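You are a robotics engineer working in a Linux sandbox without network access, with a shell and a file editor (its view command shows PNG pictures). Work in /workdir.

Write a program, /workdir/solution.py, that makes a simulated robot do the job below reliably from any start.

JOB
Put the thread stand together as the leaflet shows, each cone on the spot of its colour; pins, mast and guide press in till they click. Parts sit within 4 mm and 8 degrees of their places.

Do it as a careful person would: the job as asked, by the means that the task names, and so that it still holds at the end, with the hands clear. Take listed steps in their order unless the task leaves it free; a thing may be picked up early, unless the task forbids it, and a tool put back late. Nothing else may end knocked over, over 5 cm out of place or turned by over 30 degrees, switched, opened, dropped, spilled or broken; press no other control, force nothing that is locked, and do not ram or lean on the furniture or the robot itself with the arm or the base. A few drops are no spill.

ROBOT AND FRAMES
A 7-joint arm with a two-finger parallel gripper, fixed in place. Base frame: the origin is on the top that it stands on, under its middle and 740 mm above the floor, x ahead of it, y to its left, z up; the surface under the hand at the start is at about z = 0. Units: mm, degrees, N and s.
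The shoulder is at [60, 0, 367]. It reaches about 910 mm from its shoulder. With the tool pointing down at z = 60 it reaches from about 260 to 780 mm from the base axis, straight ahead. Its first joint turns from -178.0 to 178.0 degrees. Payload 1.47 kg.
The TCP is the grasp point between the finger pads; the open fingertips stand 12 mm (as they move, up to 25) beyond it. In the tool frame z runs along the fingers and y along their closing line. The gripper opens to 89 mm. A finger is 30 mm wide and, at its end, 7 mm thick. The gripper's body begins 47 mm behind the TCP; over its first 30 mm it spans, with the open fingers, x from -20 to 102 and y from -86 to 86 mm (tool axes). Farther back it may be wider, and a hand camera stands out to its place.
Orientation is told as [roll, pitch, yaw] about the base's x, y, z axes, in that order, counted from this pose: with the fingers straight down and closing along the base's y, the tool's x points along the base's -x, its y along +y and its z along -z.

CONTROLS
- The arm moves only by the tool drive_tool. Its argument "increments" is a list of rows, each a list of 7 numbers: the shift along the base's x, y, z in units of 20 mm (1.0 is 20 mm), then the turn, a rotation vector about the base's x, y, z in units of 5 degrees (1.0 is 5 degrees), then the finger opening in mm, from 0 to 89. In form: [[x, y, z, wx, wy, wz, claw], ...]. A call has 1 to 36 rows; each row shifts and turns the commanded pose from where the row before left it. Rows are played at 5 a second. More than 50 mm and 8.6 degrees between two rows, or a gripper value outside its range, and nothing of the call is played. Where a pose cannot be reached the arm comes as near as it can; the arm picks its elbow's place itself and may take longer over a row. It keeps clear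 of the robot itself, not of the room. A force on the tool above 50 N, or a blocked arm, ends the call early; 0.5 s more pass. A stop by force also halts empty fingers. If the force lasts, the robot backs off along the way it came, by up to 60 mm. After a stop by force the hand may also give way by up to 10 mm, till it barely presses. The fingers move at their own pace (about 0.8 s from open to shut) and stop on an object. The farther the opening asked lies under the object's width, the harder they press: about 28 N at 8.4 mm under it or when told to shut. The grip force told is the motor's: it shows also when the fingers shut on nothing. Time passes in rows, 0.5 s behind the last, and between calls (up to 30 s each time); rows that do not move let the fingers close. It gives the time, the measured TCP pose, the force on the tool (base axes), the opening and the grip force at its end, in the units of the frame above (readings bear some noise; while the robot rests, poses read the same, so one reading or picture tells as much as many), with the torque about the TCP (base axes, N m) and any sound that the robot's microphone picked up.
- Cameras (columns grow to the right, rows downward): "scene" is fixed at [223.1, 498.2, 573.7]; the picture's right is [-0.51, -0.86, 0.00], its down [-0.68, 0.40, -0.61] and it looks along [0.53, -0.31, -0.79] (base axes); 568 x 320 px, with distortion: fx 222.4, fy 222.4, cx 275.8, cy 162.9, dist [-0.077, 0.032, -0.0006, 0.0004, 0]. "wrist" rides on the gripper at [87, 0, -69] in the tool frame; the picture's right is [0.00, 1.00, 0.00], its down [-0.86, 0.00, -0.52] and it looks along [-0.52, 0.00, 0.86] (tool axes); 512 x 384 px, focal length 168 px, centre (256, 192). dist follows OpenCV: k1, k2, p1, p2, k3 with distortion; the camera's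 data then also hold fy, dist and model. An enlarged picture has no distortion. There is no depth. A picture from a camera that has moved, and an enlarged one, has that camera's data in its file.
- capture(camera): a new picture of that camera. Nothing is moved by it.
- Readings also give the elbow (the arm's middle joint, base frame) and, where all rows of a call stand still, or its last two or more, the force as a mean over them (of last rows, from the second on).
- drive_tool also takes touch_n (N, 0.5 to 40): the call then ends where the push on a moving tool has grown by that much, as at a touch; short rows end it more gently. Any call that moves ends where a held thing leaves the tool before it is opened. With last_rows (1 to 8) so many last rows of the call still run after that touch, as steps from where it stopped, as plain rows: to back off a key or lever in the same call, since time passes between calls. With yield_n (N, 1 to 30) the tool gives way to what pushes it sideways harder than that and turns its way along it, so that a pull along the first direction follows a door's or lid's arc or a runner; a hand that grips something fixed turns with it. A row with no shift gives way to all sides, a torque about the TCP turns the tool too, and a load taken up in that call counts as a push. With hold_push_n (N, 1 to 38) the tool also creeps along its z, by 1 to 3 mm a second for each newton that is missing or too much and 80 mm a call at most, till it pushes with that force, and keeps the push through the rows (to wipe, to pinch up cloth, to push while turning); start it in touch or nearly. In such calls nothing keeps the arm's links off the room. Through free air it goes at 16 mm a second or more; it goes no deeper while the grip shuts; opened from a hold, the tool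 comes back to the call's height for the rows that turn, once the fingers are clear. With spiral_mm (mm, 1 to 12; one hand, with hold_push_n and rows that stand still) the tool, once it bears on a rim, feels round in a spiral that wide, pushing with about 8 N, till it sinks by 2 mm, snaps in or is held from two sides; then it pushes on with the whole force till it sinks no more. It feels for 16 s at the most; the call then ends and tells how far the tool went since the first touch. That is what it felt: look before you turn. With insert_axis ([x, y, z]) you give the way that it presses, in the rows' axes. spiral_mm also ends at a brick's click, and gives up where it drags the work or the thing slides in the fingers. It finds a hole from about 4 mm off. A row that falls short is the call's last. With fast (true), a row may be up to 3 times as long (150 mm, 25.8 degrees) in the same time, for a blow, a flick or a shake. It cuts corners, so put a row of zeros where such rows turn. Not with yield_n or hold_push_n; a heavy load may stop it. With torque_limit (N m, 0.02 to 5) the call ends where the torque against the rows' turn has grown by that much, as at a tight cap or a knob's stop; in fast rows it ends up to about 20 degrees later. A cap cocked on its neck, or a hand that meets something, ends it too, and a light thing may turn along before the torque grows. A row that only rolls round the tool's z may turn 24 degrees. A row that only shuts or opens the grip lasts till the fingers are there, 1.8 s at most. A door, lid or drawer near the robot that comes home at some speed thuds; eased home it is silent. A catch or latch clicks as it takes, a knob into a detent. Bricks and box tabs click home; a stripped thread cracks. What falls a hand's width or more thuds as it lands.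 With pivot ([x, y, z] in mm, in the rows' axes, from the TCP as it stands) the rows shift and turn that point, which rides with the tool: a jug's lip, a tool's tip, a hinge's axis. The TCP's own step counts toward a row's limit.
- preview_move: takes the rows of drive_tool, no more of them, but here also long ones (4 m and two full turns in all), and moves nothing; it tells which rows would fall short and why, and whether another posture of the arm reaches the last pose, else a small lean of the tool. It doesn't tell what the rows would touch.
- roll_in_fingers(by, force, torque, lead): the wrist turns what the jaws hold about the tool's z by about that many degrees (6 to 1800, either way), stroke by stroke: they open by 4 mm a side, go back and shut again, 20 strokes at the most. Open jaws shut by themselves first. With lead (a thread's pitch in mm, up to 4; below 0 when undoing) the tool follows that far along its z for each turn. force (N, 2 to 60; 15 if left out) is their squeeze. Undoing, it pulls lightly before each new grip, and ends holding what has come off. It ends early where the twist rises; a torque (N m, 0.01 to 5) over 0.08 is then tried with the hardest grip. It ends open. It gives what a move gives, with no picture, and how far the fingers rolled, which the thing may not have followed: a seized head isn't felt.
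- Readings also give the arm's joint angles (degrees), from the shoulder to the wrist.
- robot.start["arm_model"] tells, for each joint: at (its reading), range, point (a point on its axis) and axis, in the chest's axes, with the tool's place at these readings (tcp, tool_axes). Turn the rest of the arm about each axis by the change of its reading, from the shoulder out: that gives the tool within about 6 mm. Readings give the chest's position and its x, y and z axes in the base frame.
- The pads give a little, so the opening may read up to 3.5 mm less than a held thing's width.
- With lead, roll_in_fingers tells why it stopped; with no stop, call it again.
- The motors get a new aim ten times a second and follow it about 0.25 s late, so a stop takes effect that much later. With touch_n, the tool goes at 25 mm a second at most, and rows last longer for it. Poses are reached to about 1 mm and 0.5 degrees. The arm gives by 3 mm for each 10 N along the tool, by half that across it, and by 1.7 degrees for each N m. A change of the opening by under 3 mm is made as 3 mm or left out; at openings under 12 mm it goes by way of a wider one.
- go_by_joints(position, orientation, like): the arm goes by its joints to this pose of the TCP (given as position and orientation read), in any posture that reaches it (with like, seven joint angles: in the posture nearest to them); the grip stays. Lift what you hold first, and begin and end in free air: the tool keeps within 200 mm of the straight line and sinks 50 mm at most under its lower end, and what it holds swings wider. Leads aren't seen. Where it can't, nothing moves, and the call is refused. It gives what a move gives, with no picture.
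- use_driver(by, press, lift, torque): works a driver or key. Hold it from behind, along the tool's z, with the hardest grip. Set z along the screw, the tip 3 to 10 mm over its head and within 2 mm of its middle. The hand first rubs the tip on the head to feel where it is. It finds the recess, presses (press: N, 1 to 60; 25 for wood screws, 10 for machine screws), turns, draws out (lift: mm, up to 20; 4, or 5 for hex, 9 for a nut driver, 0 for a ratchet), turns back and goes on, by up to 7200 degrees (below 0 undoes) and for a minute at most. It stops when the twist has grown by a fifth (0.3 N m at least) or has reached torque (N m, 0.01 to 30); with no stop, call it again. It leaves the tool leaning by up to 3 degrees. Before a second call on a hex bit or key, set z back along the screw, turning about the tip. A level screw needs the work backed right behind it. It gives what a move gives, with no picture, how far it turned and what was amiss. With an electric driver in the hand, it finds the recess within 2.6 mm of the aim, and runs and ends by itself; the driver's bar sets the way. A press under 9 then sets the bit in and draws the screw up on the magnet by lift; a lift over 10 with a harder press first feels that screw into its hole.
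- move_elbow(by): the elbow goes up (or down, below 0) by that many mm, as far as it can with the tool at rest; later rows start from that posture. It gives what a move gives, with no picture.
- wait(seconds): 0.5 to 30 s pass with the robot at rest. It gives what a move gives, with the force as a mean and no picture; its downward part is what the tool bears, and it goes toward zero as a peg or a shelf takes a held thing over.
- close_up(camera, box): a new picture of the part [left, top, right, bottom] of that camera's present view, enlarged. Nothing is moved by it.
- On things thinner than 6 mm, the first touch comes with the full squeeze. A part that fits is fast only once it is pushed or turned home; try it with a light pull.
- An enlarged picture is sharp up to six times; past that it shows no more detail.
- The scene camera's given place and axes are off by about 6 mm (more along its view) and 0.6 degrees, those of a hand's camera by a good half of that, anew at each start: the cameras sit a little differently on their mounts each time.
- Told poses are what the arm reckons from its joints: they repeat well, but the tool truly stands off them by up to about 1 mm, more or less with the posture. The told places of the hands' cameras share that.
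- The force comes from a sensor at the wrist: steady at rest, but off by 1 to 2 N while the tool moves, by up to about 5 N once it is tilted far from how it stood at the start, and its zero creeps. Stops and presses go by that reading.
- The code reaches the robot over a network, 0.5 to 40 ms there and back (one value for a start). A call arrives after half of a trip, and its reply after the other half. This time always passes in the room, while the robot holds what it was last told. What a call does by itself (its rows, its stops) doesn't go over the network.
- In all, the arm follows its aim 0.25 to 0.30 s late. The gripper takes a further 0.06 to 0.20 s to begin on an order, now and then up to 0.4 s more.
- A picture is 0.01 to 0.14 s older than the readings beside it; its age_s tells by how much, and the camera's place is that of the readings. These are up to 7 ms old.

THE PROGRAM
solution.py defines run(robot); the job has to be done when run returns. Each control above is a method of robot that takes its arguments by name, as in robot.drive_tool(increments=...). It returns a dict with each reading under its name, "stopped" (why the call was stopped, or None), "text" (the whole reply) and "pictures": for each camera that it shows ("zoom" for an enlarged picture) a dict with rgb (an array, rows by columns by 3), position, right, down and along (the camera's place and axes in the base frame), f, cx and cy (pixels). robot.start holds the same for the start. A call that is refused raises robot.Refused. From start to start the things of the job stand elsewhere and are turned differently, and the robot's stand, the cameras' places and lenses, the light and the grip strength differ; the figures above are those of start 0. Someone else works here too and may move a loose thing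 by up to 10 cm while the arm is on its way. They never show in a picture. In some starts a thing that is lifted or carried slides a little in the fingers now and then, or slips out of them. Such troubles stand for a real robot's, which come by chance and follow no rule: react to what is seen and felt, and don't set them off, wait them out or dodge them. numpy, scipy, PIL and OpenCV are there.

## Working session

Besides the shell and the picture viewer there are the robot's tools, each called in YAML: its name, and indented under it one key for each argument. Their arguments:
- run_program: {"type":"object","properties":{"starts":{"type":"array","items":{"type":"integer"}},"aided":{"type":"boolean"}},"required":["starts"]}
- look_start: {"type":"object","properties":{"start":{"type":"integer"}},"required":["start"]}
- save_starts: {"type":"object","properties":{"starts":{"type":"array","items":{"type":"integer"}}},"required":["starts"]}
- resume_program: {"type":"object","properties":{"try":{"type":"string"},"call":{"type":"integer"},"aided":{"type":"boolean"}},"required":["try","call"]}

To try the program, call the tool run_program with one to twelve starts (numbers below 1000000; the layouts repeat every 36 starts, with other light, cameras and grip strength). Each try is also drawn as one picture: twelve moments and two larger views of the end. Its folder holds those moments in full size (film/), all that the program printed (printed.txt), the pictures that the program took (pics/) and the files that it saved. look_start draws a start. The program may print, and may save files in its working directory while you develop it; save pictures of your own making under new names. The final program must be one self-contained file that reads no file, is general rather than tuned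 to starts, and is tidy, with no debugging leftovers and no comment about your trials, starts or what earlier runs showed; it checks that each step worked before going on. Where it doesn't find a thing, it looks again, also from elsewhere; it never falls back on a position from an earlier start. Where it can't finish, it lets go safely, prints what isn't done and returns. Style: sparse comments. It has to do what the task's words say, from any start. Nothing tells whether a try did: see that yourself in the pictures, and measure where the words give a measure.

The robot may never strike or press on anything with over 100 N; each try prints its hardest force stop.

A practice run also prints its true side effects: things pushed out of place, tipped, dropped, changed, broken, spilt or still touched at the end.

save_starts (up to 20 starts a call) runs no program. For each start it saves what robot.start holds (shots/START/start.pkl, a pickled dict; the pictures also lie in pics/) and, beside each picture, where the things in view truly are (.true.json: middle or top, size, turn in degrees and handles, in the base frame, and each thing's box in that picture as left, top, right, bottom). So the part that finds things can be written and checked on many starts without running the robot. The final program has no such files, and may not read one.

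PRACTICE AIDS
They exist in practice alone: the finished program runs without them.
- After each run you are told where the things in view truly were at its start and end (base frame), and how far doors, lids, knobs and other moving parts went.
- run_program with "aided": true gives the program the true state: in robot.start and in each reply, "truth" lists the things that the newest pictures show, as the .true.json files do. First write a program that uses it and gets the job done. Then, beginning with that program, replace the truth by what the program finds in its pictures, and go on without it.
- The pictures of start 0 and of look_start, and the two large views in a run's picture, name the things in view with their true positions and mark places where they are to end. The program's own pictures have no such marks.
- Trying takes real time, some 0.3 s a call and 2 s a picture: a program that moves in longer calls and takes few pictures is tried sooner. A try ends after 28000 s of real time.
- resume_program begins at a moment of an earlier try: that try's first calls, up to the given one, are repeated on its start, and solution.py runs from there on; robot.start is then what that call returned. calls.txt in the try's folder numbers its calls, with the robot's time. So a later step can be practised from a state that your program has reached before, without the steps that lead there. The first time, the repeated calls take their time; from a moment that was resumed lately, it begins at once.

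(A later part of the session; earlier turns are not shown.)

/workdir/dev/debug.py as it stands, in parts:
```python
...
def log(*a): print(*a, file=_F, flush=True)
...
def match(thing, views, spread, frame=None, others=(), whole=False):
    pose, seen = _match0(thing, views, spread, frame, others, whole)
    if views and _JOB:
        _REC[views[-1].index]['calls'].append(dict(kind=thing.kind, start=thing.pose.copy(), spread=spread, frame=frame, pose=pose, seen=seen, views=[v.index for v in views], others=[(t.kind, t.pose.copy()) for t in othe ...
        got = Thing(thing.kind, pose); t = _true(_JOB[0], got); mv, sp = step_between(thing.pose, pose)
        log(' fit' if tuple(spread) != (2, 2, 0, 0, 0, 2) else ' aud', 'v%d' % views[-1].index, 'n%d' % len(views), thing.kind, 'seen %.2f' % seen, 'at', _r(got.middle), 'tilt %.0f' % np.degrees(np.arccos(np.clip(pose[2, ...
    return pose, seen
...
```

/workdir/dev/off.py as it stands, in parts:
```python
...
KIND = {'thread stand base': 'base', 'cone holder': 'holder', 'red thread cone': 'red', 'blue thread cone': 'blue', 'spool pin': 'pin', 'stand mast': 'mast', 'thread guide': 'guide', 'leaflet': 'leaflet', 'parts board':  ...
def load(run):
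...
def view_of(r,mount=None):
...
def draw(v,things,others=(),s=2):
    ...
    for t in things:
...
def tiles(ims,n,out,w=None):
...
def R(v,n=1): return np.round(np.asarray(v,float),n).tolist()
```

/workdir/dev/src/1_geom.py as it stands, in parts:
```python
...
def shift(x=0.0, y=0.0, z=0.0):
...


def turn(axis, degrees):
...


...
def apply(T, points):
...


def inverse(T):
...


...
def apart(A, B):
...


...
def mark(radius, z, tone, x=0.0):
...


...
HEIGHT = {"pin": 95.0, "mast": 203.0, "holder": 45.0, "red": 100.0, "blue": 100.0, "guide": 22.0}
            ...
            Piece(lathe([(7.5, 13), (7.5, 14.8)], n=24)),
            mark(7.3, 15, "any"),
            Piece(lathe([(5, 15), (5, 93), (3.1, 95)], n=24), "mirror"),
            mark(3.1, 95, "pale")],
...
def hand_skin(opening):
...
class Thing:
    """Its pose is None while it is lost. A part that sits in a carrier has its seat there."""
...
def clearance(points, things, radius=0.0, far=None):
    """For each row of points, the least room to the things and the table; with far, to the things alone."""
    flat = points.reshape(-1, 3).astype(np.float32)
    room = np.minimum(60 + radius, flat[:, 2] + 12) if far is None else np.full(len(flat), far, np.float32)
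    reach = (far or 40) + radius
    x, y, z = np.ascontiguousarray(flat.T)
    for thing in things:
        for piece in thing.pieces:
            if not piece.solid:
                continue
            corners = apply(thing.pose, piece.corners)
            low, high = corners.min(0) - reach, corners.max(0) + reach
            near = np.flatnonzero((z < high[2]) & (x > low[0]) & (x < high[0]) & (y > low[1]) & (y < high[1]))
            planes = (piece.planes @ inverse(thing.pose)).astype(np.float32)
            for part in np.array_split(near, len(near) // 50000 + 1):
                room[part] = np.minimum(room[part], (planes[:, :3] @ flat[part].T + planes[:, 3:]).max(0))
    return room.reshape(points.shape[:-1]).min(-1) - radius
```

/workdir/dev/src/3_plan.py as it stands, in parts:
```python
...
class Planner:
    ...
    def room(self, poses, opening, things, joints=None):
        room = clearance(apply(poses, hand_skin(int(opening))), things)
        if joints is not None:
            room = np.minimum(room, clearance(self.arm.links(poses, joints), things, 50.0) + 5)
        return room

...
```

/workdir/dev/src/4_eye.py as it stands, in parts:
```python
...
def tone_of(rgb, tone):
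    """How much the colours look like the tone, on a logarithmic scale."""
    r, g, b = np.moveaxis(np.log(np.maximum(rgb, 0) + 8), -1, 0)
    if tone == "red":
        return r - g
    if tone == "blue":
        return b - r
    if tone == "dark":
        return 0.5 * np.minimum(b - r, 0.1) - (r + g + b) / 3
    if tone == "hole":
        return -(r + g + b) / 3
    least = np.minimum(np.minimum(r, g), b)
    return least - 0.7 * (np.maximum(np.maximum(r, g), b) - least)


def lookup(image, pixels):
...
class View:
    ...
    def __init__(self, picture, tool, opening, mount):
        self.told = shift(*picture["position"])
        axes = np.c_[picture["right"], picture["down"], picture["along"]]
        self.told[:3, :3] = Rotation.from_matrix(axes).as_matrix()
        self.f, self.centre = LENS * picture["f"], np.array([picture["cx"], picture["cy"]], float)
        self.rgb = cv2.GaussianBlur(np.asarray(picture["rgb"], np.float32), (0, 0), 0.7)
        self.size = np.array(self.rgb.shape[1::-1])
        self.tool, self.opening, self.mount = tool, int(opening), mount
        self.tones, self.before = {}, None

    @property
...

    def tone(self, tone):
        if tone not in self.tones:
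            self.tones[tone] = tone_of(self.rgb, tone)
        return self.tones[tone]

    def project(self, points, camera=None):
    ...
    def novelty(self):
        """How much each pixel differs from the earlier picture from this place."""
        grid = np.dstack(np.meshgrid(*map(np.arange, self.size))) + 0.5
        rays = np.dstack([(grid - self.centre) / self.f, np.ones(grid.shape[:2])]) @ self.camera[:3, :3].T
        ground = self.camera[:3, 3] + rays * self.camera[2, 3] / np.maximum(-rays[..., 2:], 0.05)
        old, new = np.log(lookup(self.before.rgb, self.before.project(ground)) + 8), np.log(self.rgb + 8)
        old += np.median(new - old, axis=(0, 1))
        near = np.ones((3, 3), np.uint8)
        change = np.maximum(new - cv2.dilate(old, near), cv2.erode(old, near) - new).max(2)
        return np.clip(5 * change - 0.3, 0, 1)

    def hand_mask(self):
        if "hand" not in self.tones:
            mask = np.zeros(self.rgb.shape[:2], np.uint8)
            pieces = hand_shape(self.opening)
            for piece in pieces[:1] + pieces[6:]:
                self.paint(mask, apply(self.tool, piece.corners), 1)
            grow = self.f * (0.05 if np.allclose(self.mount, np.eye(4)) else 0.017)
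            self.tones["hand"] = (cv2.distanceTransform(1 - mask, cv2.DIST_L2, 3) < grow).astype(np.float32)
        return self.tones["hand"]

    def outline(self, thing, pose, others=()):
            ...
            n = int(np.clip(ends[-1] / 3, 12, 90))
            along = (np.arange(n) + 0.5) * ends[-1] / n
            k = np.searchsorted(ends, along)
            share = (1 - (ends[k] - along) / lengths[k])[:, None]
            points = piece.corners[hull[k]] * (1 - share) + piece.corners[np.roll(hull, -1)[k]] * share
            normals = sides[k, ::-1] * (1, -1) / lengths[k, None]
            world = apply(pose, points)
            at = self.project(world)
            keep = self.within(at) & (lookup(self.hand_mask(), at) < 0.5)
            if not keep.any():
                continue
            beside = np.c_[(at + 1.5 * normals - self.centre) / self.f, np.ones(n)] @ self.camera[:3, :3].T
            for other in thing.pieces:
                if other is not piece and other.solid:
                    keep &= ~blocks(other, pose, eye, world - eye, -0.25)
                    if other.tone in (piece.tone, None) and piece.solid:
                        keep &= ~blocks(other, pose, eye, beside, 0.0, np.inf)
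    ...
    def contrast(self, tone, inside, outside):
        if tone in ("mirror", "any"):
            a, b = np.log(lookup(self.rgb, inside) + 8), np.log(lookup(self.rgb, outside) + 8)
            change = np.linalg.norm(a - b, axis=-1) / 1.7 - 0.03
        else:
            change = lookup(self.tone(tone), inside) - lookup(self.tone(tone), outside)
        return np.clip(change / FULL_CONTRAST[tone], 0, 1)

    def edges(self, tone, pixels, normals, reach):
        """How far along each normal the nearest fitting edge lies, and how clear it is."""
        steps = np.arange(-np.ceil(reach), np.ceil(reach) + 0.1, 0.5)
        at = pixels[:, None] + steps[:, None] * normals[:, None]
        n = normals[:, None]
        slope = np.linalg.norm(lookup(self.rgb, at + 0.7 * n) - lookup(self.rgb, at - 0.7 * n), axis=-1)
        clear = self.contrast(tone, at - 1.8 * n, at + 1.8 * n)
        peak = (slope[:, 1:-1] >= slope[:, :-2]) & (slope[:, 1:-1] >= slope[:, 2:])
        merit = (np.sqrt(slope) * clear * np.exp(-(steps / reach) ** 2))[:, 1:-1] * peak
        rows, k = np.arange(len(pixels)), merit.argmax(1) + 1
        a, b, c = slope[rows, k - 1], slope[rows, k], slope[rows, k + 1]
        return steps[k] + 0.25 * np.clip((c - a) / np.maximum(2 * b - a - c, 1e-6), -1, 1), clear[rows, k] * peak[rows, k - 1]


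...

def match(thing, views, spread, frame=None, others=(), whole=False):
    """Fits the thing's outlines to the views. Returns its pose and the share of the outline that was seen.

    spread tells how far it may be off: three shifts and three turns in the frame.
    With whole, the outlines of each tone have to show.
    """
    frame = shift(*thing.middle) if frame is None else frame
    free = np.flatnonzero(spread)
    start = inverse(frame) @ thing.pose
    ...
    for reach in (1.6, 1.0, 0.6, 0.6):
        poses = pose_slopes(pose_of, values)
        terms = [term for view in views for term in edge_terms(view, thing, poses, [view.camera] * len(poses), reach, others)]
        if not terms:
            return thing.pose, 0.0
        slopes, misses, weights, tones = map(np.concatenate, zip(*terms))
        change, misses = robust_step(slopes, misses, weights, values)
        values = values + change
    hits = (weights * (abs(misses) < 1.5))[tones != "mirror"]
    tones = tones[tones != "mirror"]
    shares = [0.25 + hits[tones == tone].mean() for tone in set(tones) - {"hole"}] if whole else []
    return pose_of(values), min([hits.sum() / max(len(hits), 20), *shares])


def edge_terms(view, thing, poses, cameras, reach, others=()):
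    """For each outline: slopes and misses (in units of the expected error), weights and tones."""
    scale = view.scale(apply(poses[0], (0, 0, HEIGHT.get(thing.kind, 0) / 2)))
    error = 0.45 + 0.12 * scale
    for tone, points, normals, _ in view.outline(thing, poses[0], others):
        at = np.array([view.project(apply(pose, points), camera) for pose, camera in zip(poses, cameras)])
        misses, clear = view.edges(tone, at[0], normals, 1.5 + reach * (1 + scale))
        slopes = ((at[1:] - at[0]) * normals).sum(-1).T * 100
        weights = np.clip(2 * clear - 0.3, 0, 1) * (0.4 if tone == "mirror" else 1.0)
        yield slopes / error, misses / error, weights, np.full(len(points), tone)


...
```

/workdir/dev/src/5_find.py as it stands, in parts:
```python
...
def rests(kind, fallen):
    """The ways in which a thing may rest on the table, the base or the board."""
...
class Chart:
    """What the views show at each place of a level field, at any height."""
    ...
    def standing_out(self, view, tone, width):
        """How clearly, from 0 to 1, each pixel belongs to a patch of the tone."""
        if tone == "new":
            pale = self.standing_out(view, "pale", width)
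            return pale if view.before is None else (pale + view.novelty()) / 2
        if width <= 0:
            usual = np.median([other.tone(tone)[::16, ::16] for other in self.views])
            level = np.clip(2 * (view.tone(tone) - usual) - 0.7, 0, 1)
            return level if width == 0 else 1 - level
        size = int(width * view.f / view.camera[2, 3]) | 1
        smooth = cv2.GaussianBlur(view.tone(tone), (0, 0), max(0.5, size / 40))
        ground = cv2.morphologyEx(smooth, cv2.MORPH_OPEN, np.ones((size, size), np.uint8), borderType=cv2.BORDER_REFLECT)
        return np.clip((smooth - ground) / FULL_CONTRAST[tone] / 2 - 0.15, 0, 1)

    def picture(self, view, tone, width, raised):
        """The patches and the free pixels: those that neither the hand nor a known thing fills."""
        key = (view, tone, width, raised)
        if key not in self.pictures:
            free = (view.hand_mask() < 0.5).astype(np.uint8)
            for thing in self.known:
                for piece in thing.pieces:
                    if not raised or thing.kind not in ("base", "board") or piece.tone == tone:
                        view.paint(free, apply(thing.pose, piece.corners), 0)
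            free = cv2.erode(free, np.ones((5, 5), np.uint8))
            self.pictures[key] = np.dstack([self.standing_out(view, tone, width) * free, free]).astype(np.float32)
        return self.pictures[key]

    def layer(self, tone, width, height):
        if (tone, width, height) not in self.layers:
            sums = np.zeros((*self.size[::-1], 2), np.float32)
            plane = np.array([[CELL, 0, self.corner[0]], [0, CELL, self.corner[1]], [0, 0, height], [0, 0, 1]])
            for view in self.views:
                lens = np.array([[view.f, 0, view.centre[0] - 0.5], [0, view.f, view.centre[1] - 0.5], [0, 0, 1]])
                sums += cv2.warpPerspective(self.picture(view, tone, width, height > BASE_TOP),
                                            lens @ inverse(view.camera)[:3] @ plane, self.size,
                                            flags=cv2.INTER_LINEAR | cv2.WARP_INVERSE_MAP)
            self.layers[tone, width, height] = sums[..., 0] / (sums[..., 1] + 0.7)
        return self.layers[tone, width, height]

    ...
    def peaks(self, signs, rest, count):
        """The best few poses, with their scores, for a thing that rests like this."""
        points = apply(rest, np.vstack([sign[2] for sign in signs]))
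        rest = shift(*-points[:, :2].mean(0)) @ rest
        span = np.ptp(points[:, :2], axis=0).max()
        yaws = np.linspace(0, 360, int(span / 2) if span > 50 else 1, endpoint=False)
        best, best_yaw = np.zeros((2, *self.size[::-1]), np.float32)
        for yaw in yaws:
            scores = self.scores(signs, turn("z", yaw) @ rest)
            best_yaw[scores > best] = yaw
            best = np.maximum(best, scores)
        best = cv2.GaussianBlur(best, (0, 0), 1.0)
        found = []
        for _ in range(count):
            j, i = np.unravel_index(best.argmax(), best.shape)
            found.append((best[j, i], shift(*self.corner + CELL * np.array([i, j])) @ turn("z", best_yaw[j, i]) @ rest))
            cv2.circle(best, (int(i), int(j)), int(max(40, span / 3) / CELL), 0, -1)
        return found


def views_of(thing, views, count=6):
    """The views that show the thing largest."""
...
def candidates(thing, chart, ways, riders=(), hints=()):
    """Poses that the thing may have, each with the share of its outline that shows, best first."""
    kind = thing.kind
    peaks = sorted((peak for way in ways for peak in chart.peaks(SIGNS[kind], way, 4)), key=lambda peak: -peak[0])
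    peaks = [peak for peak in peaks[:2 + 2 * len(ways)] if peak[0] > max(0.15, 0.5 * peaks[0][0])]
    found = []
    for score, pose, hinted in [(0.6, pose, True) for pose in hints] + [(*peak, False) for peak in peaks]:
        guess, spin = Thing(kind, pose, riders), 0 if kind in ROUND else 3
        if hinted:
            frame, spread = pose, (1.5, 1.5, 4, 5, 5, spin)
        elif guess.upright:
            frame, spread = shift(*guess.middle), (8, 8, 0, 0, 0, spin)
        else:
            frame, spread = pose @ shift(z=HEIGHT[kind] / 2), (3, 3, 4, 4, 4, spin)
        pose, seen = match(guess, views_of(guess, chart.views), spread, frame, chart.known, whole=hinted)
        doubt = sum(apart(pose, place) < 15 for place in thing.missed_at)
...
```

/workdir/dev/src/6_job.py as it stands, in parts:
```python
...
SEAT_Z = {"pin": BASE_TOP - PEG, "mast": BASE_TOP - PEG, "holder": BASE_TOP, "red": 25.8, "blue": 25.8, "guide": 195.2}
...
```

```bash
cd /workdir; python3 - <<'E'
p='dev/src/4_eye.py'; s=open(p).read()
s=s.replace('''        self.rgb = cv2.GaussianBlur(np.asarray(picture["rgb"], np.float32), (0, 0), 0.7)
        self.size = np.array(self.rgb.shape[1::-1])
        self.tool, self.opening, self.mount = tool, int(opening), mount
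        self.tones, self.before = {}, None
''','''        self.image = cv2.GaussianBlur(np.asarray(picture["rgb"], np.uint16) * 256, (0, 0), 0.7)
        self.size = np.array(self.image.shape[1::-1])
        self.tool, self.opening, self.mount = tool, int(opening), mount
        self.mask = self.before = None
''')
s=s.replace('''    def tone(self, tone):
        if tone not in self.tones:
            self.tones[tone] = tone_of(self.rgb, tone)
        return self.tones[tone]
''','''    def colours(self, pixels=None):
        return (self.image if pixels is None else lookup(self.image, pixels)).astype(np.float32) / 256
''')
s=s.replace("np.log(lookup(self.before.rgb, self.before.project(ground)) + 8), np.log(self.rgb + 8)","np.log(self.before.colours(self.before.project(ground)) + 8), np.log(self.colours() + 8)")
s=s.replace('''        if "hand" not in self.tones:
            mask = np.zeros(self.rgb.shape[:2], np.uint8)''','''        if self.mask is None:
            mask = np.zeros(self.size[::-1], np.uint8)''')
s=s.replace('''            self.tones["hand"] = (cv2.distanceTransform(1 - mask, cv2.DIST_L2, 3) < grow).astype(np.float32)
        return self.tones["hand"]''','''            self.mask = (cv2.distanceTransform(1 - mask, cv2.DIST_L2, 3) < grow).astype(np.uint8)
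        return self.mask''')
s=s.replace("(lookup(self.hand_mask(), at) < 0.5)","(lookup(self.hand_mask(), at) == 0)")
s=s.replace('''        if tone in ("mirror", "any"):
            a, b = np.log(lookup(self.rgb, inside) + 8), np.log(lookup(self.rgb, outside) + 8)
            change = np.linalg.norm(a - b, axis=-1) / 1.7 - 0.03
        else:
            change = lookup(self.tone(tone), inside) - lookup(self.tone(tone), outside)
''','''        a, b = self.colours(inside), self.colours(outside)
        if tone in ("mirror", "any"):
            change = np.linalg.norm(np.log((a + 8) / (b + 8)), axis=-1) / 1.7 - 0.03
        else:
            change = tone_of(a, tone) - tone_of(b, tone)
''')
s=s.replace("lookup(self.rgb, at + 0.7 * n) - lookup(self.rgb, at - 0.7 * n)","self.colours(at + 0.7 * n) - self.colours(at - 0.7 * n)")
s=s.replace("np.log(np.maximum(rgb, 0) + 8)","np.log(rgb + 8)")
open(p,'w').write(s)
p='dev/src/5_find.py'; s=open(p).read()
s=s.replace('''        if width <= 0:
            usual = np.median([other.tone(tone)[::16, ::16] for other in self.views])
            level = np.clip(2 * (view.tone(tone) - usual) - 0.7, 0, 1)
''','''        level = tone_of(view.colours(), tone)
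        if width <= 0:
            usual = np.median(tone_of(np.array([other.image[::16, ::16] / 256 for other in self.views]), tone))
            level = np.clip(2 * (level - usual) - 0.7, 0, 1)
''')
s=s.replace("smooth = cv2.GaussianBlur(view.tone(tone),","smooth = cv2.GaussianBlur(level,")
s=s.replace("free = (view.hand_mask() < 0.5).astype(np.uint8)","free = 1 - view.hand_mask()")
s=s.replace("np.dstack([self.standing_out(view, tone, width) * free, free]).astype(np.float32)","(255 * np.dstack([self.standing_out(view, tone, width) * free, free])).astype(np.uint8)")
s=s.replace("sums[..., 0] / (sums[..., 1] + 0.7)","sums[..., 0] / (sums[..., 1] + 180)")
open(p,'w').write(s)
p='dev/src/3_plan.py'; s=open(p).read()
s=s.replace('''        room = clearance(apply(poses, hand_skin(int(opening))), things)
''','''        room = np.concatenate([clearance(apply(some, hand_skin(int(opening))), things)
                               for some in np.array_split(poses, len(poses) // 150 + 1)])
''')
open(p,'w').write(s)
p='dev/src/1_geom.py'; s=open(p).read()
s=s.replace('''            planes = (piece.planes @ inverse(thing.pose)).astype(np.float32)
            for part in np.array_split(near, len(near) // 50000 + 1):''','''            planes = (piece.planes @ inverse(thing.pose)).astype(np.float32)
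            for part in np.array_split(near, len(near) // 20000 + 1):''')
open(p,'w').write(s)
E
grep -n "\.rgb\|\.tone(" dev/src/*.py dev/debug.py; export OMP_NUM_THREADS=1 OPENBLAS_NUM_THREADS=1; python3 dev/mem.py 016_start15; cat dev/plantest.py; python3 -c "
exec(open('/workdir/dev/off.py').read()); print(len(hand_skin(30)))"
```

```text
start 82 MB 0.3s
rec 113 MB 0.3s
[512 384]
views 160 MB 0.5s
cal 207 MB 1.8s
leaflet [512.0, 231.5, 21.2]  224 MB 3.9s
red [593.9, -147.2, 50.0]  224 MB 4.8s
blue [753.6, 6.6, 50.0]  224 MB 5.9s
board [342.9, 311.7, 21.2]  224 MB 7.7s
holder [242.4, 218.2, 22.5]  224 MB 9.1s
holder [184.2, 380.9, 22.5]  224 MB 10.5s
guide [288.3, 9.1, 11.0]  224 MB 11.6s
# offline planner test: plantest.py mode starts ; mode: plain | fall:<kind> | move
import sys,time,pickle; sys.path.insert(0,'/workdir/dev')
from truth import truth
exec(open('/workdir/dev/off.py').read()); exec(open('/workdir/dev/tworld.py').read())
class FakeHand:
    held=None
    def possible(s,p): return True
def world(s):
    st=pickle.load(open(f'/workdir/shots/{s}/start.pkl','rb')); job=Job.__new__(Job); job.arm=Arm(st); job.hand=FakeHand()
    things=[from_truth(t) for L in truth(s).values() for t in L]
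    K=lambda k:[t for t in things if t.kind==k]
    if not K('board'): things.append(Thing('board',K('mast')[0].pose@shift(-60,0,-9)))
    if K('leaflet'): things.append(Thing('wall',K('leaflet')[0].pose))
    things.append(Thing('stand',np.eye(4)))
    for t in K('pin')+K('mast'): t.carrier=K('board')[0]
    job.things=things; job.base=K('base')[0]; job.planner=Planner(job.arm,things); job.hand.pose=job.arm.pose([0,330,400,90,0,0])
    job.planner.table=ConvexHull(np.vstack([apply(t.pose,part_skin(t.kind)) for t in things if t.kind not in('wall','stand')]+[ring(128,0)])[:,:2]).equations
    pins=sorted(K('pin'),key=lambda p:-apart(p.pose,K('mast')[0].pose))
    seq=[(pins[0],64),(pins[1],-64),(K('mast')[0],0)]+list(zip(K('holder'),(64,-64)))+[(K('red')[0],64),(K('blue')[0],-64),(K('guide')[0],0)]
    return job,seq
def tryplan(job,part,seat):
    try: g=job.plan(part,seat)
    except NoWay:
        P=job.planner; ways=grasps(part.kind); picks=part.pose@np.array([w.come for w in ways])
        c=P.price(picks,opening_for(part),P.others(part),picks@shift(z=-STANDOFF/2),picks@shift(z=-STANDOFF),shift(z=LIFT)@picks)
        c0=P.price(picks,opening_for(part),[])
        who=[t.kind for t in P.others(part) if np.isfinite(P.price(picks,opening_for(part),P.others(part,t),picks@shift(z=-STANDOFF))).any()] if not np.isfinite(c).any() else ''
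        return 'NONE[at %s picks %d/%d lay %d %s]'%(R(part.middle[:2],0),np.isfinite(c).sum(),np.isfinite(c0).sum(),len(P.transfers(part,partial(P.layings,part,spots=P.free_spots(part)),False)),who)
    d=g.firm and np.isfinite(job.planner.seatings(part,g.hold,seat)[1]).any()
    return ('' if d else 'STAGE')+'%d/%d'%(g.lean,g.height)
if __name__=='__main__':
  mode=sys.argv[1]
  for s in map(int,sys.argv[2:]):
    job,seq=world(s); out=[]; t0=time.time(); rng=np.random.default_rng(s)
    for part,x in seq:
        seat=job.base.pose@shift(x,0,SEAT_Z[part.kind])
        if mode=='plain': out.append(part.kind[:2]+' '+tryplan(job,part,seat))
        elif part.kind in mode.split(':')[1].split(','):
            p0=part.middle[:2]
            while True:
                if mode.startswith('fall'):
                    xy=p0+(seat[:2,3]-p0)*rng.random()+rng.normal(size=2)*50
                    part.pose=shift(*xy)@turn('z',rng.random()*360)@tilted(part.kind,TILTS[part.kind][0]*(rng.choice([1,-1]) if part.kind=='guide' else 1))
                else:
                    a=rng.random()*6.28; part.pose=shift(*(p0+rng.uniform(50,100)*np.array([np.cos(a),np.sin(a)])))@turn('z',rng.random()*360)
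                room=clearance(apply(part.pose,part_skin(part.kind))[None],job.planner.others(part),0,99)[0]
                if room>(0 if mode.startswith('fall') else 10): break
            part.carrier=None; out.append('%s(%.0f) %s'%(part.kind[:2],room,tryplan(job,part,seat)))
        part.pose=seat; part.carrier=job.base
    print(s,' | '.join(out),f'{time.time()-t0:.0f}s',flush=True)
1628
```

```bash
cd /workdir; awk '/left the tool/{f=1} f{print}' runs/016_start26/log.txt | grep -v "^   #\| aud" | cut -c1-150 | awk '$1!="fit" || $6>0.3' | head -20; echo;  awk '/left the tool/{f=1} f{print} /> install mast/{exit}' runs/016_start28/log.txt | grep -v "^   #\| aud" | cut -c1-150 | awk '$1!="fit" || $6>0.3' | grep -v "fit.* base"
```

```text
!  install Lost pin
> forget pin call 108
> survey 340 380 90 call 108
> identify pin call 132
 fit v43 n4 pin seen 0.48 at [409.8, -220.2, 56.7] tilt 10 moved [0.2, 0.3, 1.3] [4.9, -9.0, -0.0] err [-80.2, -36.2, 50.7] tilt 91 dyaw 
 fit v43 n6 pin seen 0.42 at [489.7, -186.4, 7.5] tilt 89 moved [2.8, -3.5, -1.8] [3.2, 0.7, 2.6] err [-0.3, -2.4, 1.5] tilt 91 dyaw 
 fit v43 n6 pin seen 0.34 at [488.6, -184.7, 11.6] tilt 79 moved [3.4, 1.5, -2.3] [-0.5, -1.1, 4.6] err [-1.4, -0.7, 5.6] tilt 91 dyaw 
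 fit v43 n6 pin seen 0.39 at [487.7, -184.1, 15.3] tilt 103 moved [-3.2, 0.1, -1.3] [-0.7, -0.8, 2.4] err [-2.3, -0.1, 9.3] tilt 91 dyaw 
 fit v43 n6 pin seen 0.38 at [484.6, -184.4, 33.2] tilt 91 moved [0.3, -1.6, 4.5] [1.1, 0.3, 2.3] err [-5.4, -0.4, 27.2] tilt 91 dyaw 
> examine pin call 132
 fit v56 n2 pin seen 0.78 at [494.0, -181.7, -1.1] tilt 89 moved [8.2, 0.4, -10.0] [2.7, 0.6, 2.5] err [4.0, 2.3, -7.1] tilt 91 dyaw 
 fit v56 n2 pin seen 0.57 at [481.3, -176.4, 16.1] tilt 104 moved [-0.5, 1.2, 0.5] [0.4, 0.1, 0.4] err [-8.7, 7.6, 10.1] tilt 91 dyaw 
 fit v56 n1 pin seen 0.54 at [483.7, -181.3, 14.1] tilt 75 moved [-2.2, -3.9, -2.6] [2.0, 2.1, -4.8] err [-6.3, 2.7, 8.1] tilt 91 dyaw 
 fit v54 n2 pin seen 0.55 at [501.5, -214.2, -1.5] tilt 90 moved [6.3, 5.9, -9.4] [-1.6, -0.4, -1.8] err [11.5, -30.2, -7.5] tilt 91 dyaw 
> install pin call 145
> take pin call 145
> plan pin call 146
!  plan NoWay there is no way to take it
!  take NoWay there is no way to take it
!  install NoWay there is no way to take it

!  install Lost pin
> forget pin call 107
> survey 340 380 90 call 107
> identify pin call 131
 fit v47 n3 pin seen 0.50 at [389.2, 223.4, 55.9] tilt 5 moved [-0.0, -0.1, -0.1] [-0.5, -5.2, 0.0] err [128.2, -135.6, 27.9] tilt 92 dyaw 
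 fit v51 n4 pin seen 0.55 at [261.2, 359.2, 28.0] tilt 94 moved [-0.6, -0.3, 2.0] [-1.7, 1.4, -1.8] err [0.2, 0.2, -0.0] tilt 92 dyaw 
> examine pin call 131
 fit v54 n3 pin seen 0.70 at [259.6, 358.3, 29.0] tilt 91 moved [-2.4, 0.5, 0.4] [0.7, -0.7, -1.9] err [-1.4, -0.7, 1.0] tilt 92 dyaw 
 fit v54 n3 pin seen 0.35 at [285.8, 387.7, 28.2] tilt 88 moved [-4.0, -0.6, -2.6] [-2.6, 2.4, 2.2] err [24.8, 28.7, 0.2] tilt 92 dyaw 
 fit v55 n3 pin seen 0.36 at [237.7, 333.6, 29.3] tilt 90 moved [4.0, 4.0, -0.4] [-1.8, 1.5, -5.8] err [8.7, -17.4, -27.7] tilt 0 dyaw 
> install pin call 146
> take pin call 146
> plan pin call 147
< plan 85 350 80 23.4 True
 fit v58 n1 pin seen 0.70 at [260.7, 359.7, 29.0] tilt 91 moved [1.0, 1.4, 0.0] [0.0, -0.0, -0.1] err [-0.3, 0.7, 1.0] tilt 92 dyaw 
> put call 171
 fit v62 n1 pin seen 0.69 at [393.4, 223.1, 109.9] tilt 0 moved [-0.2, -0.3, 0.9] [-0.2, 0.1, 0.0] err [0.4, 0.1, 1.9] tilt 1 dyaw 
 fit v64 n1 pin seen 0.62 at [394.6, 222.5, 76.6] tilt 3 moved [2.9, -2.7, 0.7] [-1.8, -1.9, -0.0] err [2.6, -1.5, 1.6] tilt 1 dyaw 
> lower pin 8.7 call 183
> push 11.231468874050325 9 call 183
< push 3.6000000000000085
< lower False
 fit v65 n1 pin seen 0.48 at [395.2, 221.8, 68.0] tilt 3 moved [6.6, -6.3, -4.0] [-4.0, -4.2, 0.0] err [4.2, -3.2, -3.0] tilt 3 dyaw 
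> lower pin 8.7 call 198
> push 11.284100645079395 9 call 198
< push 8.200000000000003
> push 13.798874648040726 25 call 211
< push 14.299999999999997
< lower True
> release call 230
> press pin call 232
> push 12 48 call 241
< push 12.800000000000011
!  press Lost pin
!  install Lost pin
> forget pin call 253
> survey 340 380 90 call 253
> identify pin call 277
 fit v69 n4 pin seen 0.49 at [390.1, 221.2, 57.1] tilt 4 moved [-0.6, -0.5, 1.0] [1.8, -3.6, 0.0] err [-37.9, 32.2, 31.1] tilt 94 dyaw 
 fit v69 n4 pin seen 0.40 at [428.5, 188.4, 27.4] tilt 92 moved [1.7, -1.7, -0.7] [0.2, 0.2, -0.8] err [0.5, -0.6, 1.4] tilt 94 dyaw 
 fit v69 n4 pin seen 0.35 at [433.9, 186.3, 15.5] tilt 104 moved [-3.2, 5.4, -0.1] [0.1, 0.4, -0.7] err [5.9, -2.7, -10.5] tilt 94 dyaw 
 fit v69 n4 pin seen 0.35 at [438.5, 181.7, 15.8] tilt 79 moved [1.6, 2.2, 2.0] [-0.3, -0.9, 2.2] err [10.5, -7.3, -10.2] tilt 94 dyaw 
 fit v69 n4 pin seen 0.44 at [429.9, 193.9, 7.0] tilt 92 moved [-9.5, 7.9, 0.2] [-0.1, -0.2, 2.9] err [1.9, 4.9, -19.0] tilt 94 dyaw 
> examine pin call 277
 fit v81 n3 pin seen 0.41 at [391.7, 223.8, 54.7] tilt 2 moved [-0.0, 1.1, -1.5] [0.6, -2.4, -0.0] err [-36.3, 34.8, 28.7] tilt 94 dyaw 
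 fit v80 n3 pin seen 0.52 at [422.4, 194.7, 27.2] tilt 94 moved [0.4, -5.0, 1.0] [1.6, 1.2, 3.6] err [-5.6, 5.7, 1.2] tilt 94 dyaw 
> install pin call 290
> take pin call 290
> plan pin call 291
< plan 75 0 70 26.0 True
 fit v84 n1 pin seen 0.53 at [425.5, 191.5, 27.2] tilt 94 moved [3.1, -3.1, 0.0] [-0.0, -0.0, 0.0] err [-2.5, 2.5, 1.2] tilt 94 dyaw 
> put call 312
 fit v88 n1 pin seen 0.95 at [394.3, 222.0, 112.3] tilt 1 moved [0.1, -1.5, 3.7] [-0.5, 0.1, -0.0] err [0.3, -1.0, 0.3] tilt 0 dyaw 
 fit v90 n1 pin seen 0.95 at [393.1, 224.3, 76.9] tilt 1 moved [0.0, -0.7, 3.9] [-0.0, 0.1, 0.0] err [0.1, 0.3, 0.9] tilt 1 dyaw 
> lower pin 8.7 call 325
> push 10.859116785835813 9 call 325
< push 8.400000000000006
> push 13.549098895258883 25 call 339
< push 13.900000000000006
< lower True
> release call 357
> press pin call 359
> push 12 48 call 371
< push 8.599999999999994
> inspect pin call 388
 fit v94 n1 pin seen 0.43 at [393.9, 222.0, 56.2] tilt 2 moved [0.0, 0.2, 0.0] [1.7, 0.8, -0.0] err [0.9, -1.0, 0.2] tilt 1 dyaw 
> install pin call 392
> take pin call 392
> plan pin call 393
< plan 66 130 -10 6.0 True
 fit v96 n1 pin seen 0.98 at [229.5, 350.1, 56.5] tilt 0 moved [0.9, -1.0, 0.0] [0.0, 0.0, 0.0] err [0.5, -0.9, -0.5] tilt 0 dyaw 
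 fit v97 n1 pin seen 0.81 at [229.6, 350.1, 56.5] tilt 0 moved [0.2, -0.0, 0.0] [0.0, 0.0, 0.0] err [0.6, -0.9, -0.5] tilt 0 dyaw 
> put call 416
 fit v100 n1 pin seen 0.81 at [416.8, 349.0, 108.2] tilt 0 moved [0.3, -0.2, -0.3] [-0.2, -0.1, -0.0] err [0.8, -1.0, 0.2] tilt 0 dyaw 
 fit v102 n1 pin seen 0.90 at [417.7, 349.1, 76.6] tilt 1 moved [-0.5, 0.9, -0.7] [0.7, 0.3, -0.0] err [-0.3, -0.9, -0.4] tilt 0 dyaw 
> lower pin 8.7 call 429
> push 10.735206878646299 9 call 429
< push 11.099999999999994
> push 10.235149399498813 25 call 446
< push 5.5
< lower True
> release call 462
> inspect pin call 464
 fit v104 n1 pin seen 0.85 at [417.0, 349.5, 56.1] tilt 1 moved [-0.1, 0.1, -0.1] [-0.6, -0.4, 0.0] err [-0.0, 0.5, 0.1] tilt 1 dyaw 
> install mast call 468
```

```bash
cd /workdir; python3 - <<'E'
exec(open('/workdir/dev/off.py').read())
a=load('016_start26'); b=load('016_start28')
ims=[view_of(a[i]).raw[...,::-1] for i in (43,54,55,56)]+[view_of(b[i]).raw[...,::-1] for i in (51,53,54,55,58,62,80,81)]
tiles(ims,4,'/workdir/dev/a.png',1600)
E
```

```text
(no output)
```

View /workdir/dev/a.png

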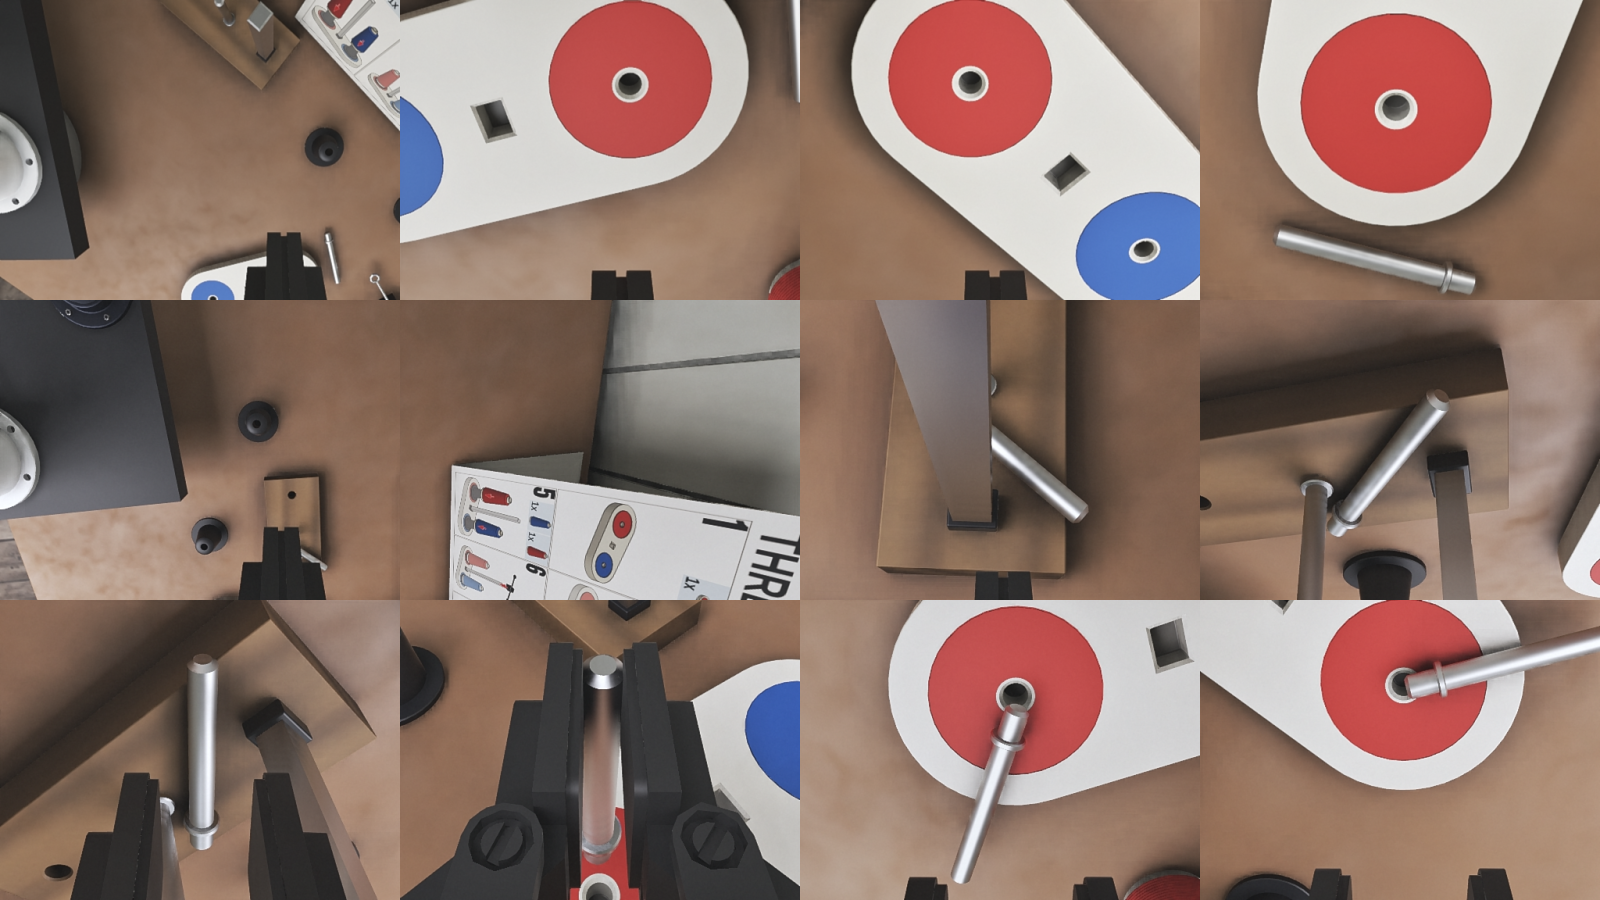

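```bash
cd /workdir
cat > dev/t10.py <<'E'
exec(open('/workdir/dev/off.py').read())
import time
# candidates on recorded views: run kind ids(a-b) [close]
def case(run,kind,ids,close,show=None):
    rec=load(run); mount=rec[ids[-1]]['mount']; views=[view_of(rec[i],mount) for i in ids]
    if not close:
        first=[view_of(r,mount) for r in rec[:36]]
        for v in views:
            f=min(first,key=lambda f:np.linalg.norm(f.told-v.told)+np.linalg.norm((f.told-v.told)[:3,:3])*300)
            if apart(f.told,v.told)<5: v.before=f
    c=[c for i in ids for c in rec[i]['calls'] if c['kind']==kind and tuple(c['spread'])!=(2,2,0,0,0,2)]
    known=[Thing(a,b) for a,b in c[0]['others']]
    hints=[x['start'] for x in c if x['spread'][0]==1.5]
    tr=[t for r in rec[ids[0]:ids[-1]+1] for t in r['truth'] if KIND.get(t['name'])==kind]
    mid=[Thing(kind,p).middle for k,p in rec[ids[-1]]['things'] if k==kind and p is not None and not any(apart(p,o.pose)<1 for o in known)]
    chart=Chart(views,known,mid[0],(150,150)) if close else Chart(views,known)
    t0=time.time(); res=candidates(Thing(kind),chart,rests(kind,True),hints=hints)
    print(run,kind,ids[0],'%.0fs'%(time.time()-t0))
    for seen,pose in res[:4]:
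        m=Thing(kind,pose).middle; t=min(tr,key=lambda t:np.linalg.norm(m-t['centre']))
        print('   %.2f'%seen,'err',R(m-t['centre']),'axis',R(pose[:3,2],2),'tilt',t['tilt'])
    if show is not None:
        th=Thing(kind,res[0][1])
        for v in views_of(th,views,2): show.append(draw(v,[th],known,1))
    return res
if __name__=='__main__':
    show=[]
    for a in sys.argv[1:]:
        run,kind,r,*close=a.split(':'); lo,hi=map(int,r.split('-')); case(run,kind,list(range(lo,hi+1)),bool(close),show)
    tiles(show,4,'/workdir/dev/a.png',1600)
E
python3 - <<'E'
p='dev/src/1_geom.py'; s=open(p).read()
s=s.replace('''            mark(7.3, 15, "any"),
''','''            mark(7.3, 15, "any"), mark(7.3, 12.8, "any"), mark(3.4, -0.1, "any"),
''')
open(p,'w').write(s)
p='dev/src/5_find.py'; s=open(p).read()
s=s.replace('''    found = []
    for score, pose, hinted''','''    if kind == "pin":
        peaks += [(score, pose @ shift(z=HEIGHT[kind]) @ turn("y", 180)) for score, pose in peaks]
    found = []
    for score, pose, hinted''')
s=s.replace("shift(z=HEIGHT[kind] / 2), (3, 3, 4, 4, 4, spin)","shift(z=HEIGHT[kind] / 2), (3, 3, 6, 4, 4, spin)")
open(p,'w').write(s)
E
grep -n "survey\|examine" runs/016_start28/log.txt | head; export OMP_NUM_THREADS=1 OPENBLAS_NUM_THREADS=1; python3 dev/t10.py 016_start26:pin:54-56:c 016_start28:pin:53-55:c 016_start28:pin:79-81:c 016_start26:pin:42-53
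```

```text
4:> survey 340 380 90 call 3
81:> survey 340 380 90 call 107
100:> examine pin call 131
225:> survey 340 380 90 call 253
249:> examine pin call 277
016_start26 pin 54 3s
   0.88 err [4.3, 2.4, -7.6] axis [0.22, -0.97, -0.01] tilt 91
   0.71 err [4.1, 2.4, -7.3] axis [-0.22, 0.97, 0.01] tilt 91
   0.71 err [-2.6, -5.3, 5.1] axis [0.37, -0.89, -0.26] tilt 91
   0.67 err [-3.1, -5.7, 6.0] axis [0.36, -0.9, -0.25] tilt 91
016_start28 pin 53 1s
   0.80 err [-0.2, 0.7, 0.9] axis [0.66, 0.75, -0.02] tilt 92
   0.62 err [-0.4, 0.6, 1.1] axis [-0.67, -0.75, 0.03] tilt 92
   0.43 err [17.7, 20.9, 0.4] axis [0.67, 0.75, -0.02] tilt 92
   0.28 err [90.1, -103.6, 0.1] axis [0.03, 1.0, 0.06] tilt 92
016_start28 pin 79 1s
   0.50 err [-36.0, 34.8, 29.0] axis [-0.05, -0.01, 1.0] tilt 94
   0.44 err [-5.6, 5.7, 1.4] axis [0.68, -0.73, -0.07] tilt 94
   0.36 err [-5.5, 5.9, 0.5] axis [-0.68, 0.73, 0.03] tilt 94
   0.34 err [13.9, -12.8, -9.8] axis [-0.69, 0.69, 0.22] tilt 94
016_start26 pin 42 7s
   0.57 err [-81.1, -34.1, 50.8] axis [-0.18, -0.03, 0.98] tilt 91
   0.41 err [0.4, -1.2, -1.3] axis [0.25, -0.97, -0.06] tilt 91
   0.38 err [-1.8, -0.3, 7.4] axis [0.26, -0.94, -0.2] tilt 91
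   0.37 err [0.5, -1.5, -0.6] axis [-0.26, 0.96, 0.12] tilt 91
```

View /workdir/dev/a.png

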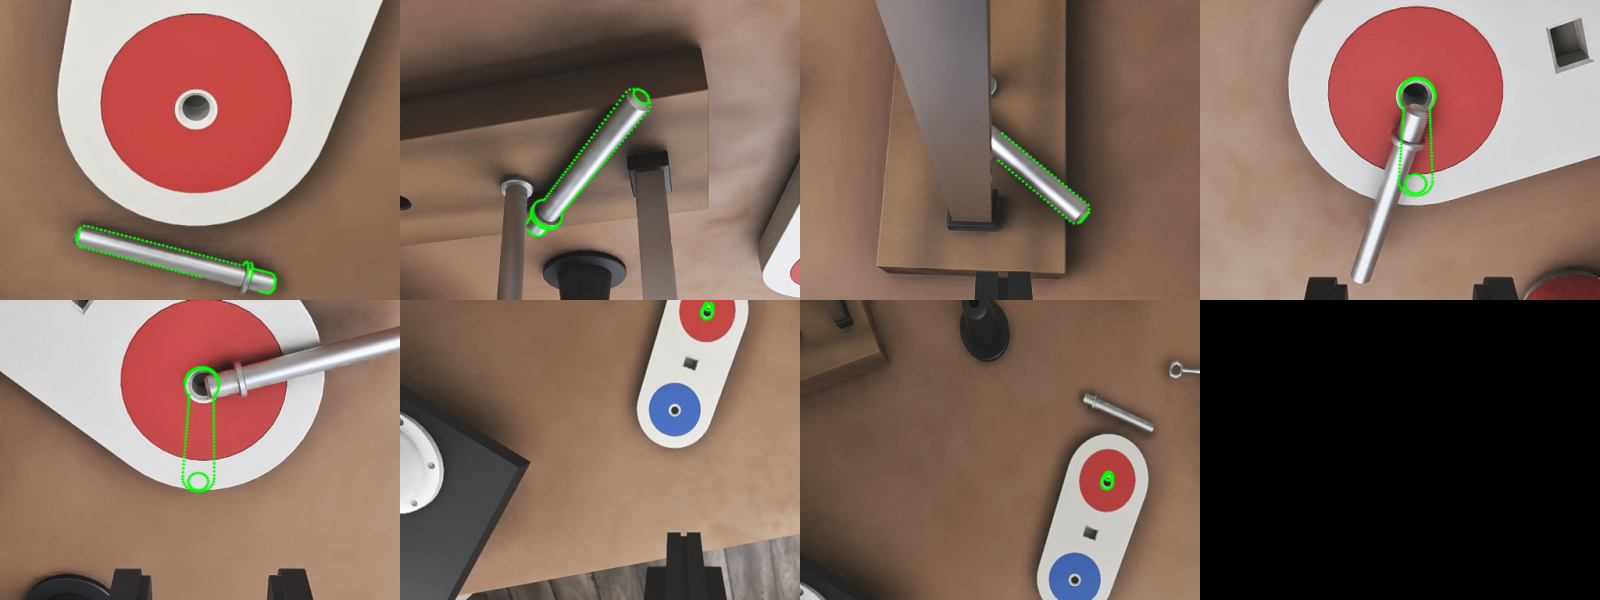

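```bash
cd /workdir; cat > dev/t11.py <<'E'
exec(open('/workdir/dev/off.py').read())
import re
src=open('/workdir/dev/src/4_eye.py').read(); a=src.index('def match('); b=src.index('def edge_terms')
exec(src[a:b].replace('    hits = (weights','    global SH; SH={t:(weights*(abs(misses)<1.5))[tones==t].mean()/(0.4 if t=="mirror" else 1) for t in set(tones)}\n    hits = (weights',1))
def test(tag,rec,ids,kind,x,mount,i):
    things=[Thing(k,p) for k,p in rec[i]['things'] if p is not None]; base=[t for t in things if t.kind=='base'][0]
    pose=base.pose@shift(x,0,SEAT_Z[kind]); known=[t for t in things if not(t.kind==kind and apart(t.pose,pose)<5)]
    th=Thing(kind,pose); views=views_of(th,[view_of(rec[j],mount) for j in ids])
    if not views: return
    p,seen=match(th,views,(1.5,1.5,4,5,5,0 if kind=='pin' else 3),pose,known,whole=True)
    print(tag,kind,len(views),'%.2f'%seen,' '.join('%s %.2f'%(k,v) for k,v in sorted(SH.items())),'tilt %.0f'%np.degrees(np.arccos(p[2,2])))
for run in sys.argv[1:]:
    rec=load(run); mount=rec[-1]['mount']
    test(run[-7:]+' F far ',rec,range(36),'pin',64,mount,40); test(run[-7:]+' F near',rec,range(36,39),'pin',-64,mount,40)
    n=[i for i,r in enumerate(rec) if i>45 and abs(r['tool'][2,3]-380)<3]
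    n=[i for i in n if i<n[0]+12] if n else []
    if n:
        th=rec[n[0]]['things']; base=[p for k,p in th if k=='base'][0]
        for kind,x in (('pin',64),('pin',-64),('mast',0)):
            on=[t for r in rec[n[0]:n[-1]+1] for t in r['truth'] if np.linalg.norm(np.array(t['centre'][:2])-apply(base,(x,0,0))[:2])<6]
            names={KIND.get(t['name']) for t in on}-{'base'}
            if names<= {kind}: test(run[-7:]+(' T far ' if names else ' F far2'),rec,n,kind,x,mount,n[0])
E
export OMP_NUM_THREADS=1 OPENBLAS_NUM_THREADS=1; python3 dev/t11.py 014_start6 014_start8 015_start16 015_start21 015_start22 016_start26 016_start28 015_start18 | sort -k2,3 -s
```

```text
_start6 F far  pin 6 0.37 any 0.75 mirror 0.11 pale 0.12 tilt 6
_start8 F far  pin 6 0.43 any 0.68 mirror 0.10 pale 0.18 tilt 10
start16 F far  pin 6 0.44 any 0.64 mirror 0.11 pale 0.19 tilt 3
start21 F far  pin 6 0.41 any 0.71 mirror 0.11 pale 0.16 tilt 9
start22 F far  pin 5 0.46 any 0.53 mirror 0.11 pale 0.32 tilt 5
start26 F far  pin 5 0.41 any 0.64 mirror 0.12 pale 0.16 tilt 9
start28 F far  pin 4 0.45 any 0.73 mirror 0.05 pale 0.20 tilt 5
start18 F far  pin 6 0.37 any 0.73 mirror 0.08 pale 0.12 tilt 5
_start6 F far2 pin 4 0.46 any 0.58 mirror 0.14 pale 0.26 tilt 7
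_start6 F far2 mast 4 0.36 dark 0.50 mirror 0.08 pale 0.29 tilt 4
_start8 F far2 mast 2 0.42 dark 0.37 mirror 0.11 pale 0.50 tilt 8
start26 F far2 pin 3 0.57 any 0.70 mirror 0.15 pale 0.33 tilt 11
start26 F far2 pin 3 0.57 any 0.68 mirror 0.21 pale 0.33 tilt 2
start26 F far2 mast 3 0.26 dark 0.28 mirror 0.15 pale 0.25 tilt 4
start28 F far2 pin 1 0.00 any 0.63 mirror 0.04 pale 0.09 tilt 0
start28 F far2 pin 2 0.42 any 0.74 mirror 0.00 pale 0.17 tilt 5
start28 F far2 mast 1 0.25 dark 0.28 mirror 0.19 tilt 2
_start6 F near pin 3 0.39 any 0.63 mirror 0.05 pale 0.14 tilt 6
_start8 F near pin 3 0.40 any 0.69 mirror 0.02 pale 0.15 tilt 6
start16 F near pin 3 0.37 any 0.68 mirror 0.05 pale 0.12 tilt 6
start21 F near pin 3 0.46 any 0.74 mirror 0.05 pale 0.21 tilt 7
start22 F near pin 3 0.53 any 0.64 mirror 0.06 pale 0.28 tilt 7
start26 F near pin 3 0.61 any 0.62 mirror 0.05 pale 0.52 tilt 5
start28 F near pin 3 0.34 any 0.63 mirror 0.04 pale 0.09 tilt 2
start18 F near pin 3 0.36 any 0.59 mirror 0.03 pale 0.11 tilt 2
_start6 T far  pin 5 0.56 any 0.60 mirror 0.65 pale 0.49 tilt 4
_start8 T far  pin 3 0.82 any 0.80 mirror 0.68 pale 0.86 tilt 2
_start8 T far  pin 2 0.65 any 0.58 mirror 0.85 pale 0.83 tilt 2
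start16 T far  pin 4 0.62 any 0.67 mirror 0.49 pale 0.57 tilt 1
start16 T far  pin 4 0.38 any 0.62 mirror 0.42 pale 0.18 tilt 1
start16 T far  mast 4 0.61 dark 0.95 mirror 0.72 pale 0.36 tilt 0
start21 T far  pin 4 0.59 any 0.70 mirror 0.72 pale 0.42 tilt 1
start21 T far  pin 4 0.60 any 0.71 mirror 0.48 pale 0.41 tilt 1
start21 T far  mast 4 0.70 dark 0.98 mirror 0.77 pale 0.47 tilt 0
start22 T far  pin 2 0.77 any 0.71 mirror 0.82 pale 0.94 tilt 0
start22 T far  mast 1 0.60 dark 1.00 mirror 0.92 tilt 1
start18 T far  mast 2 0.96 dark 0.97 mirror 0.83 pale 0.95 tilt 0
```

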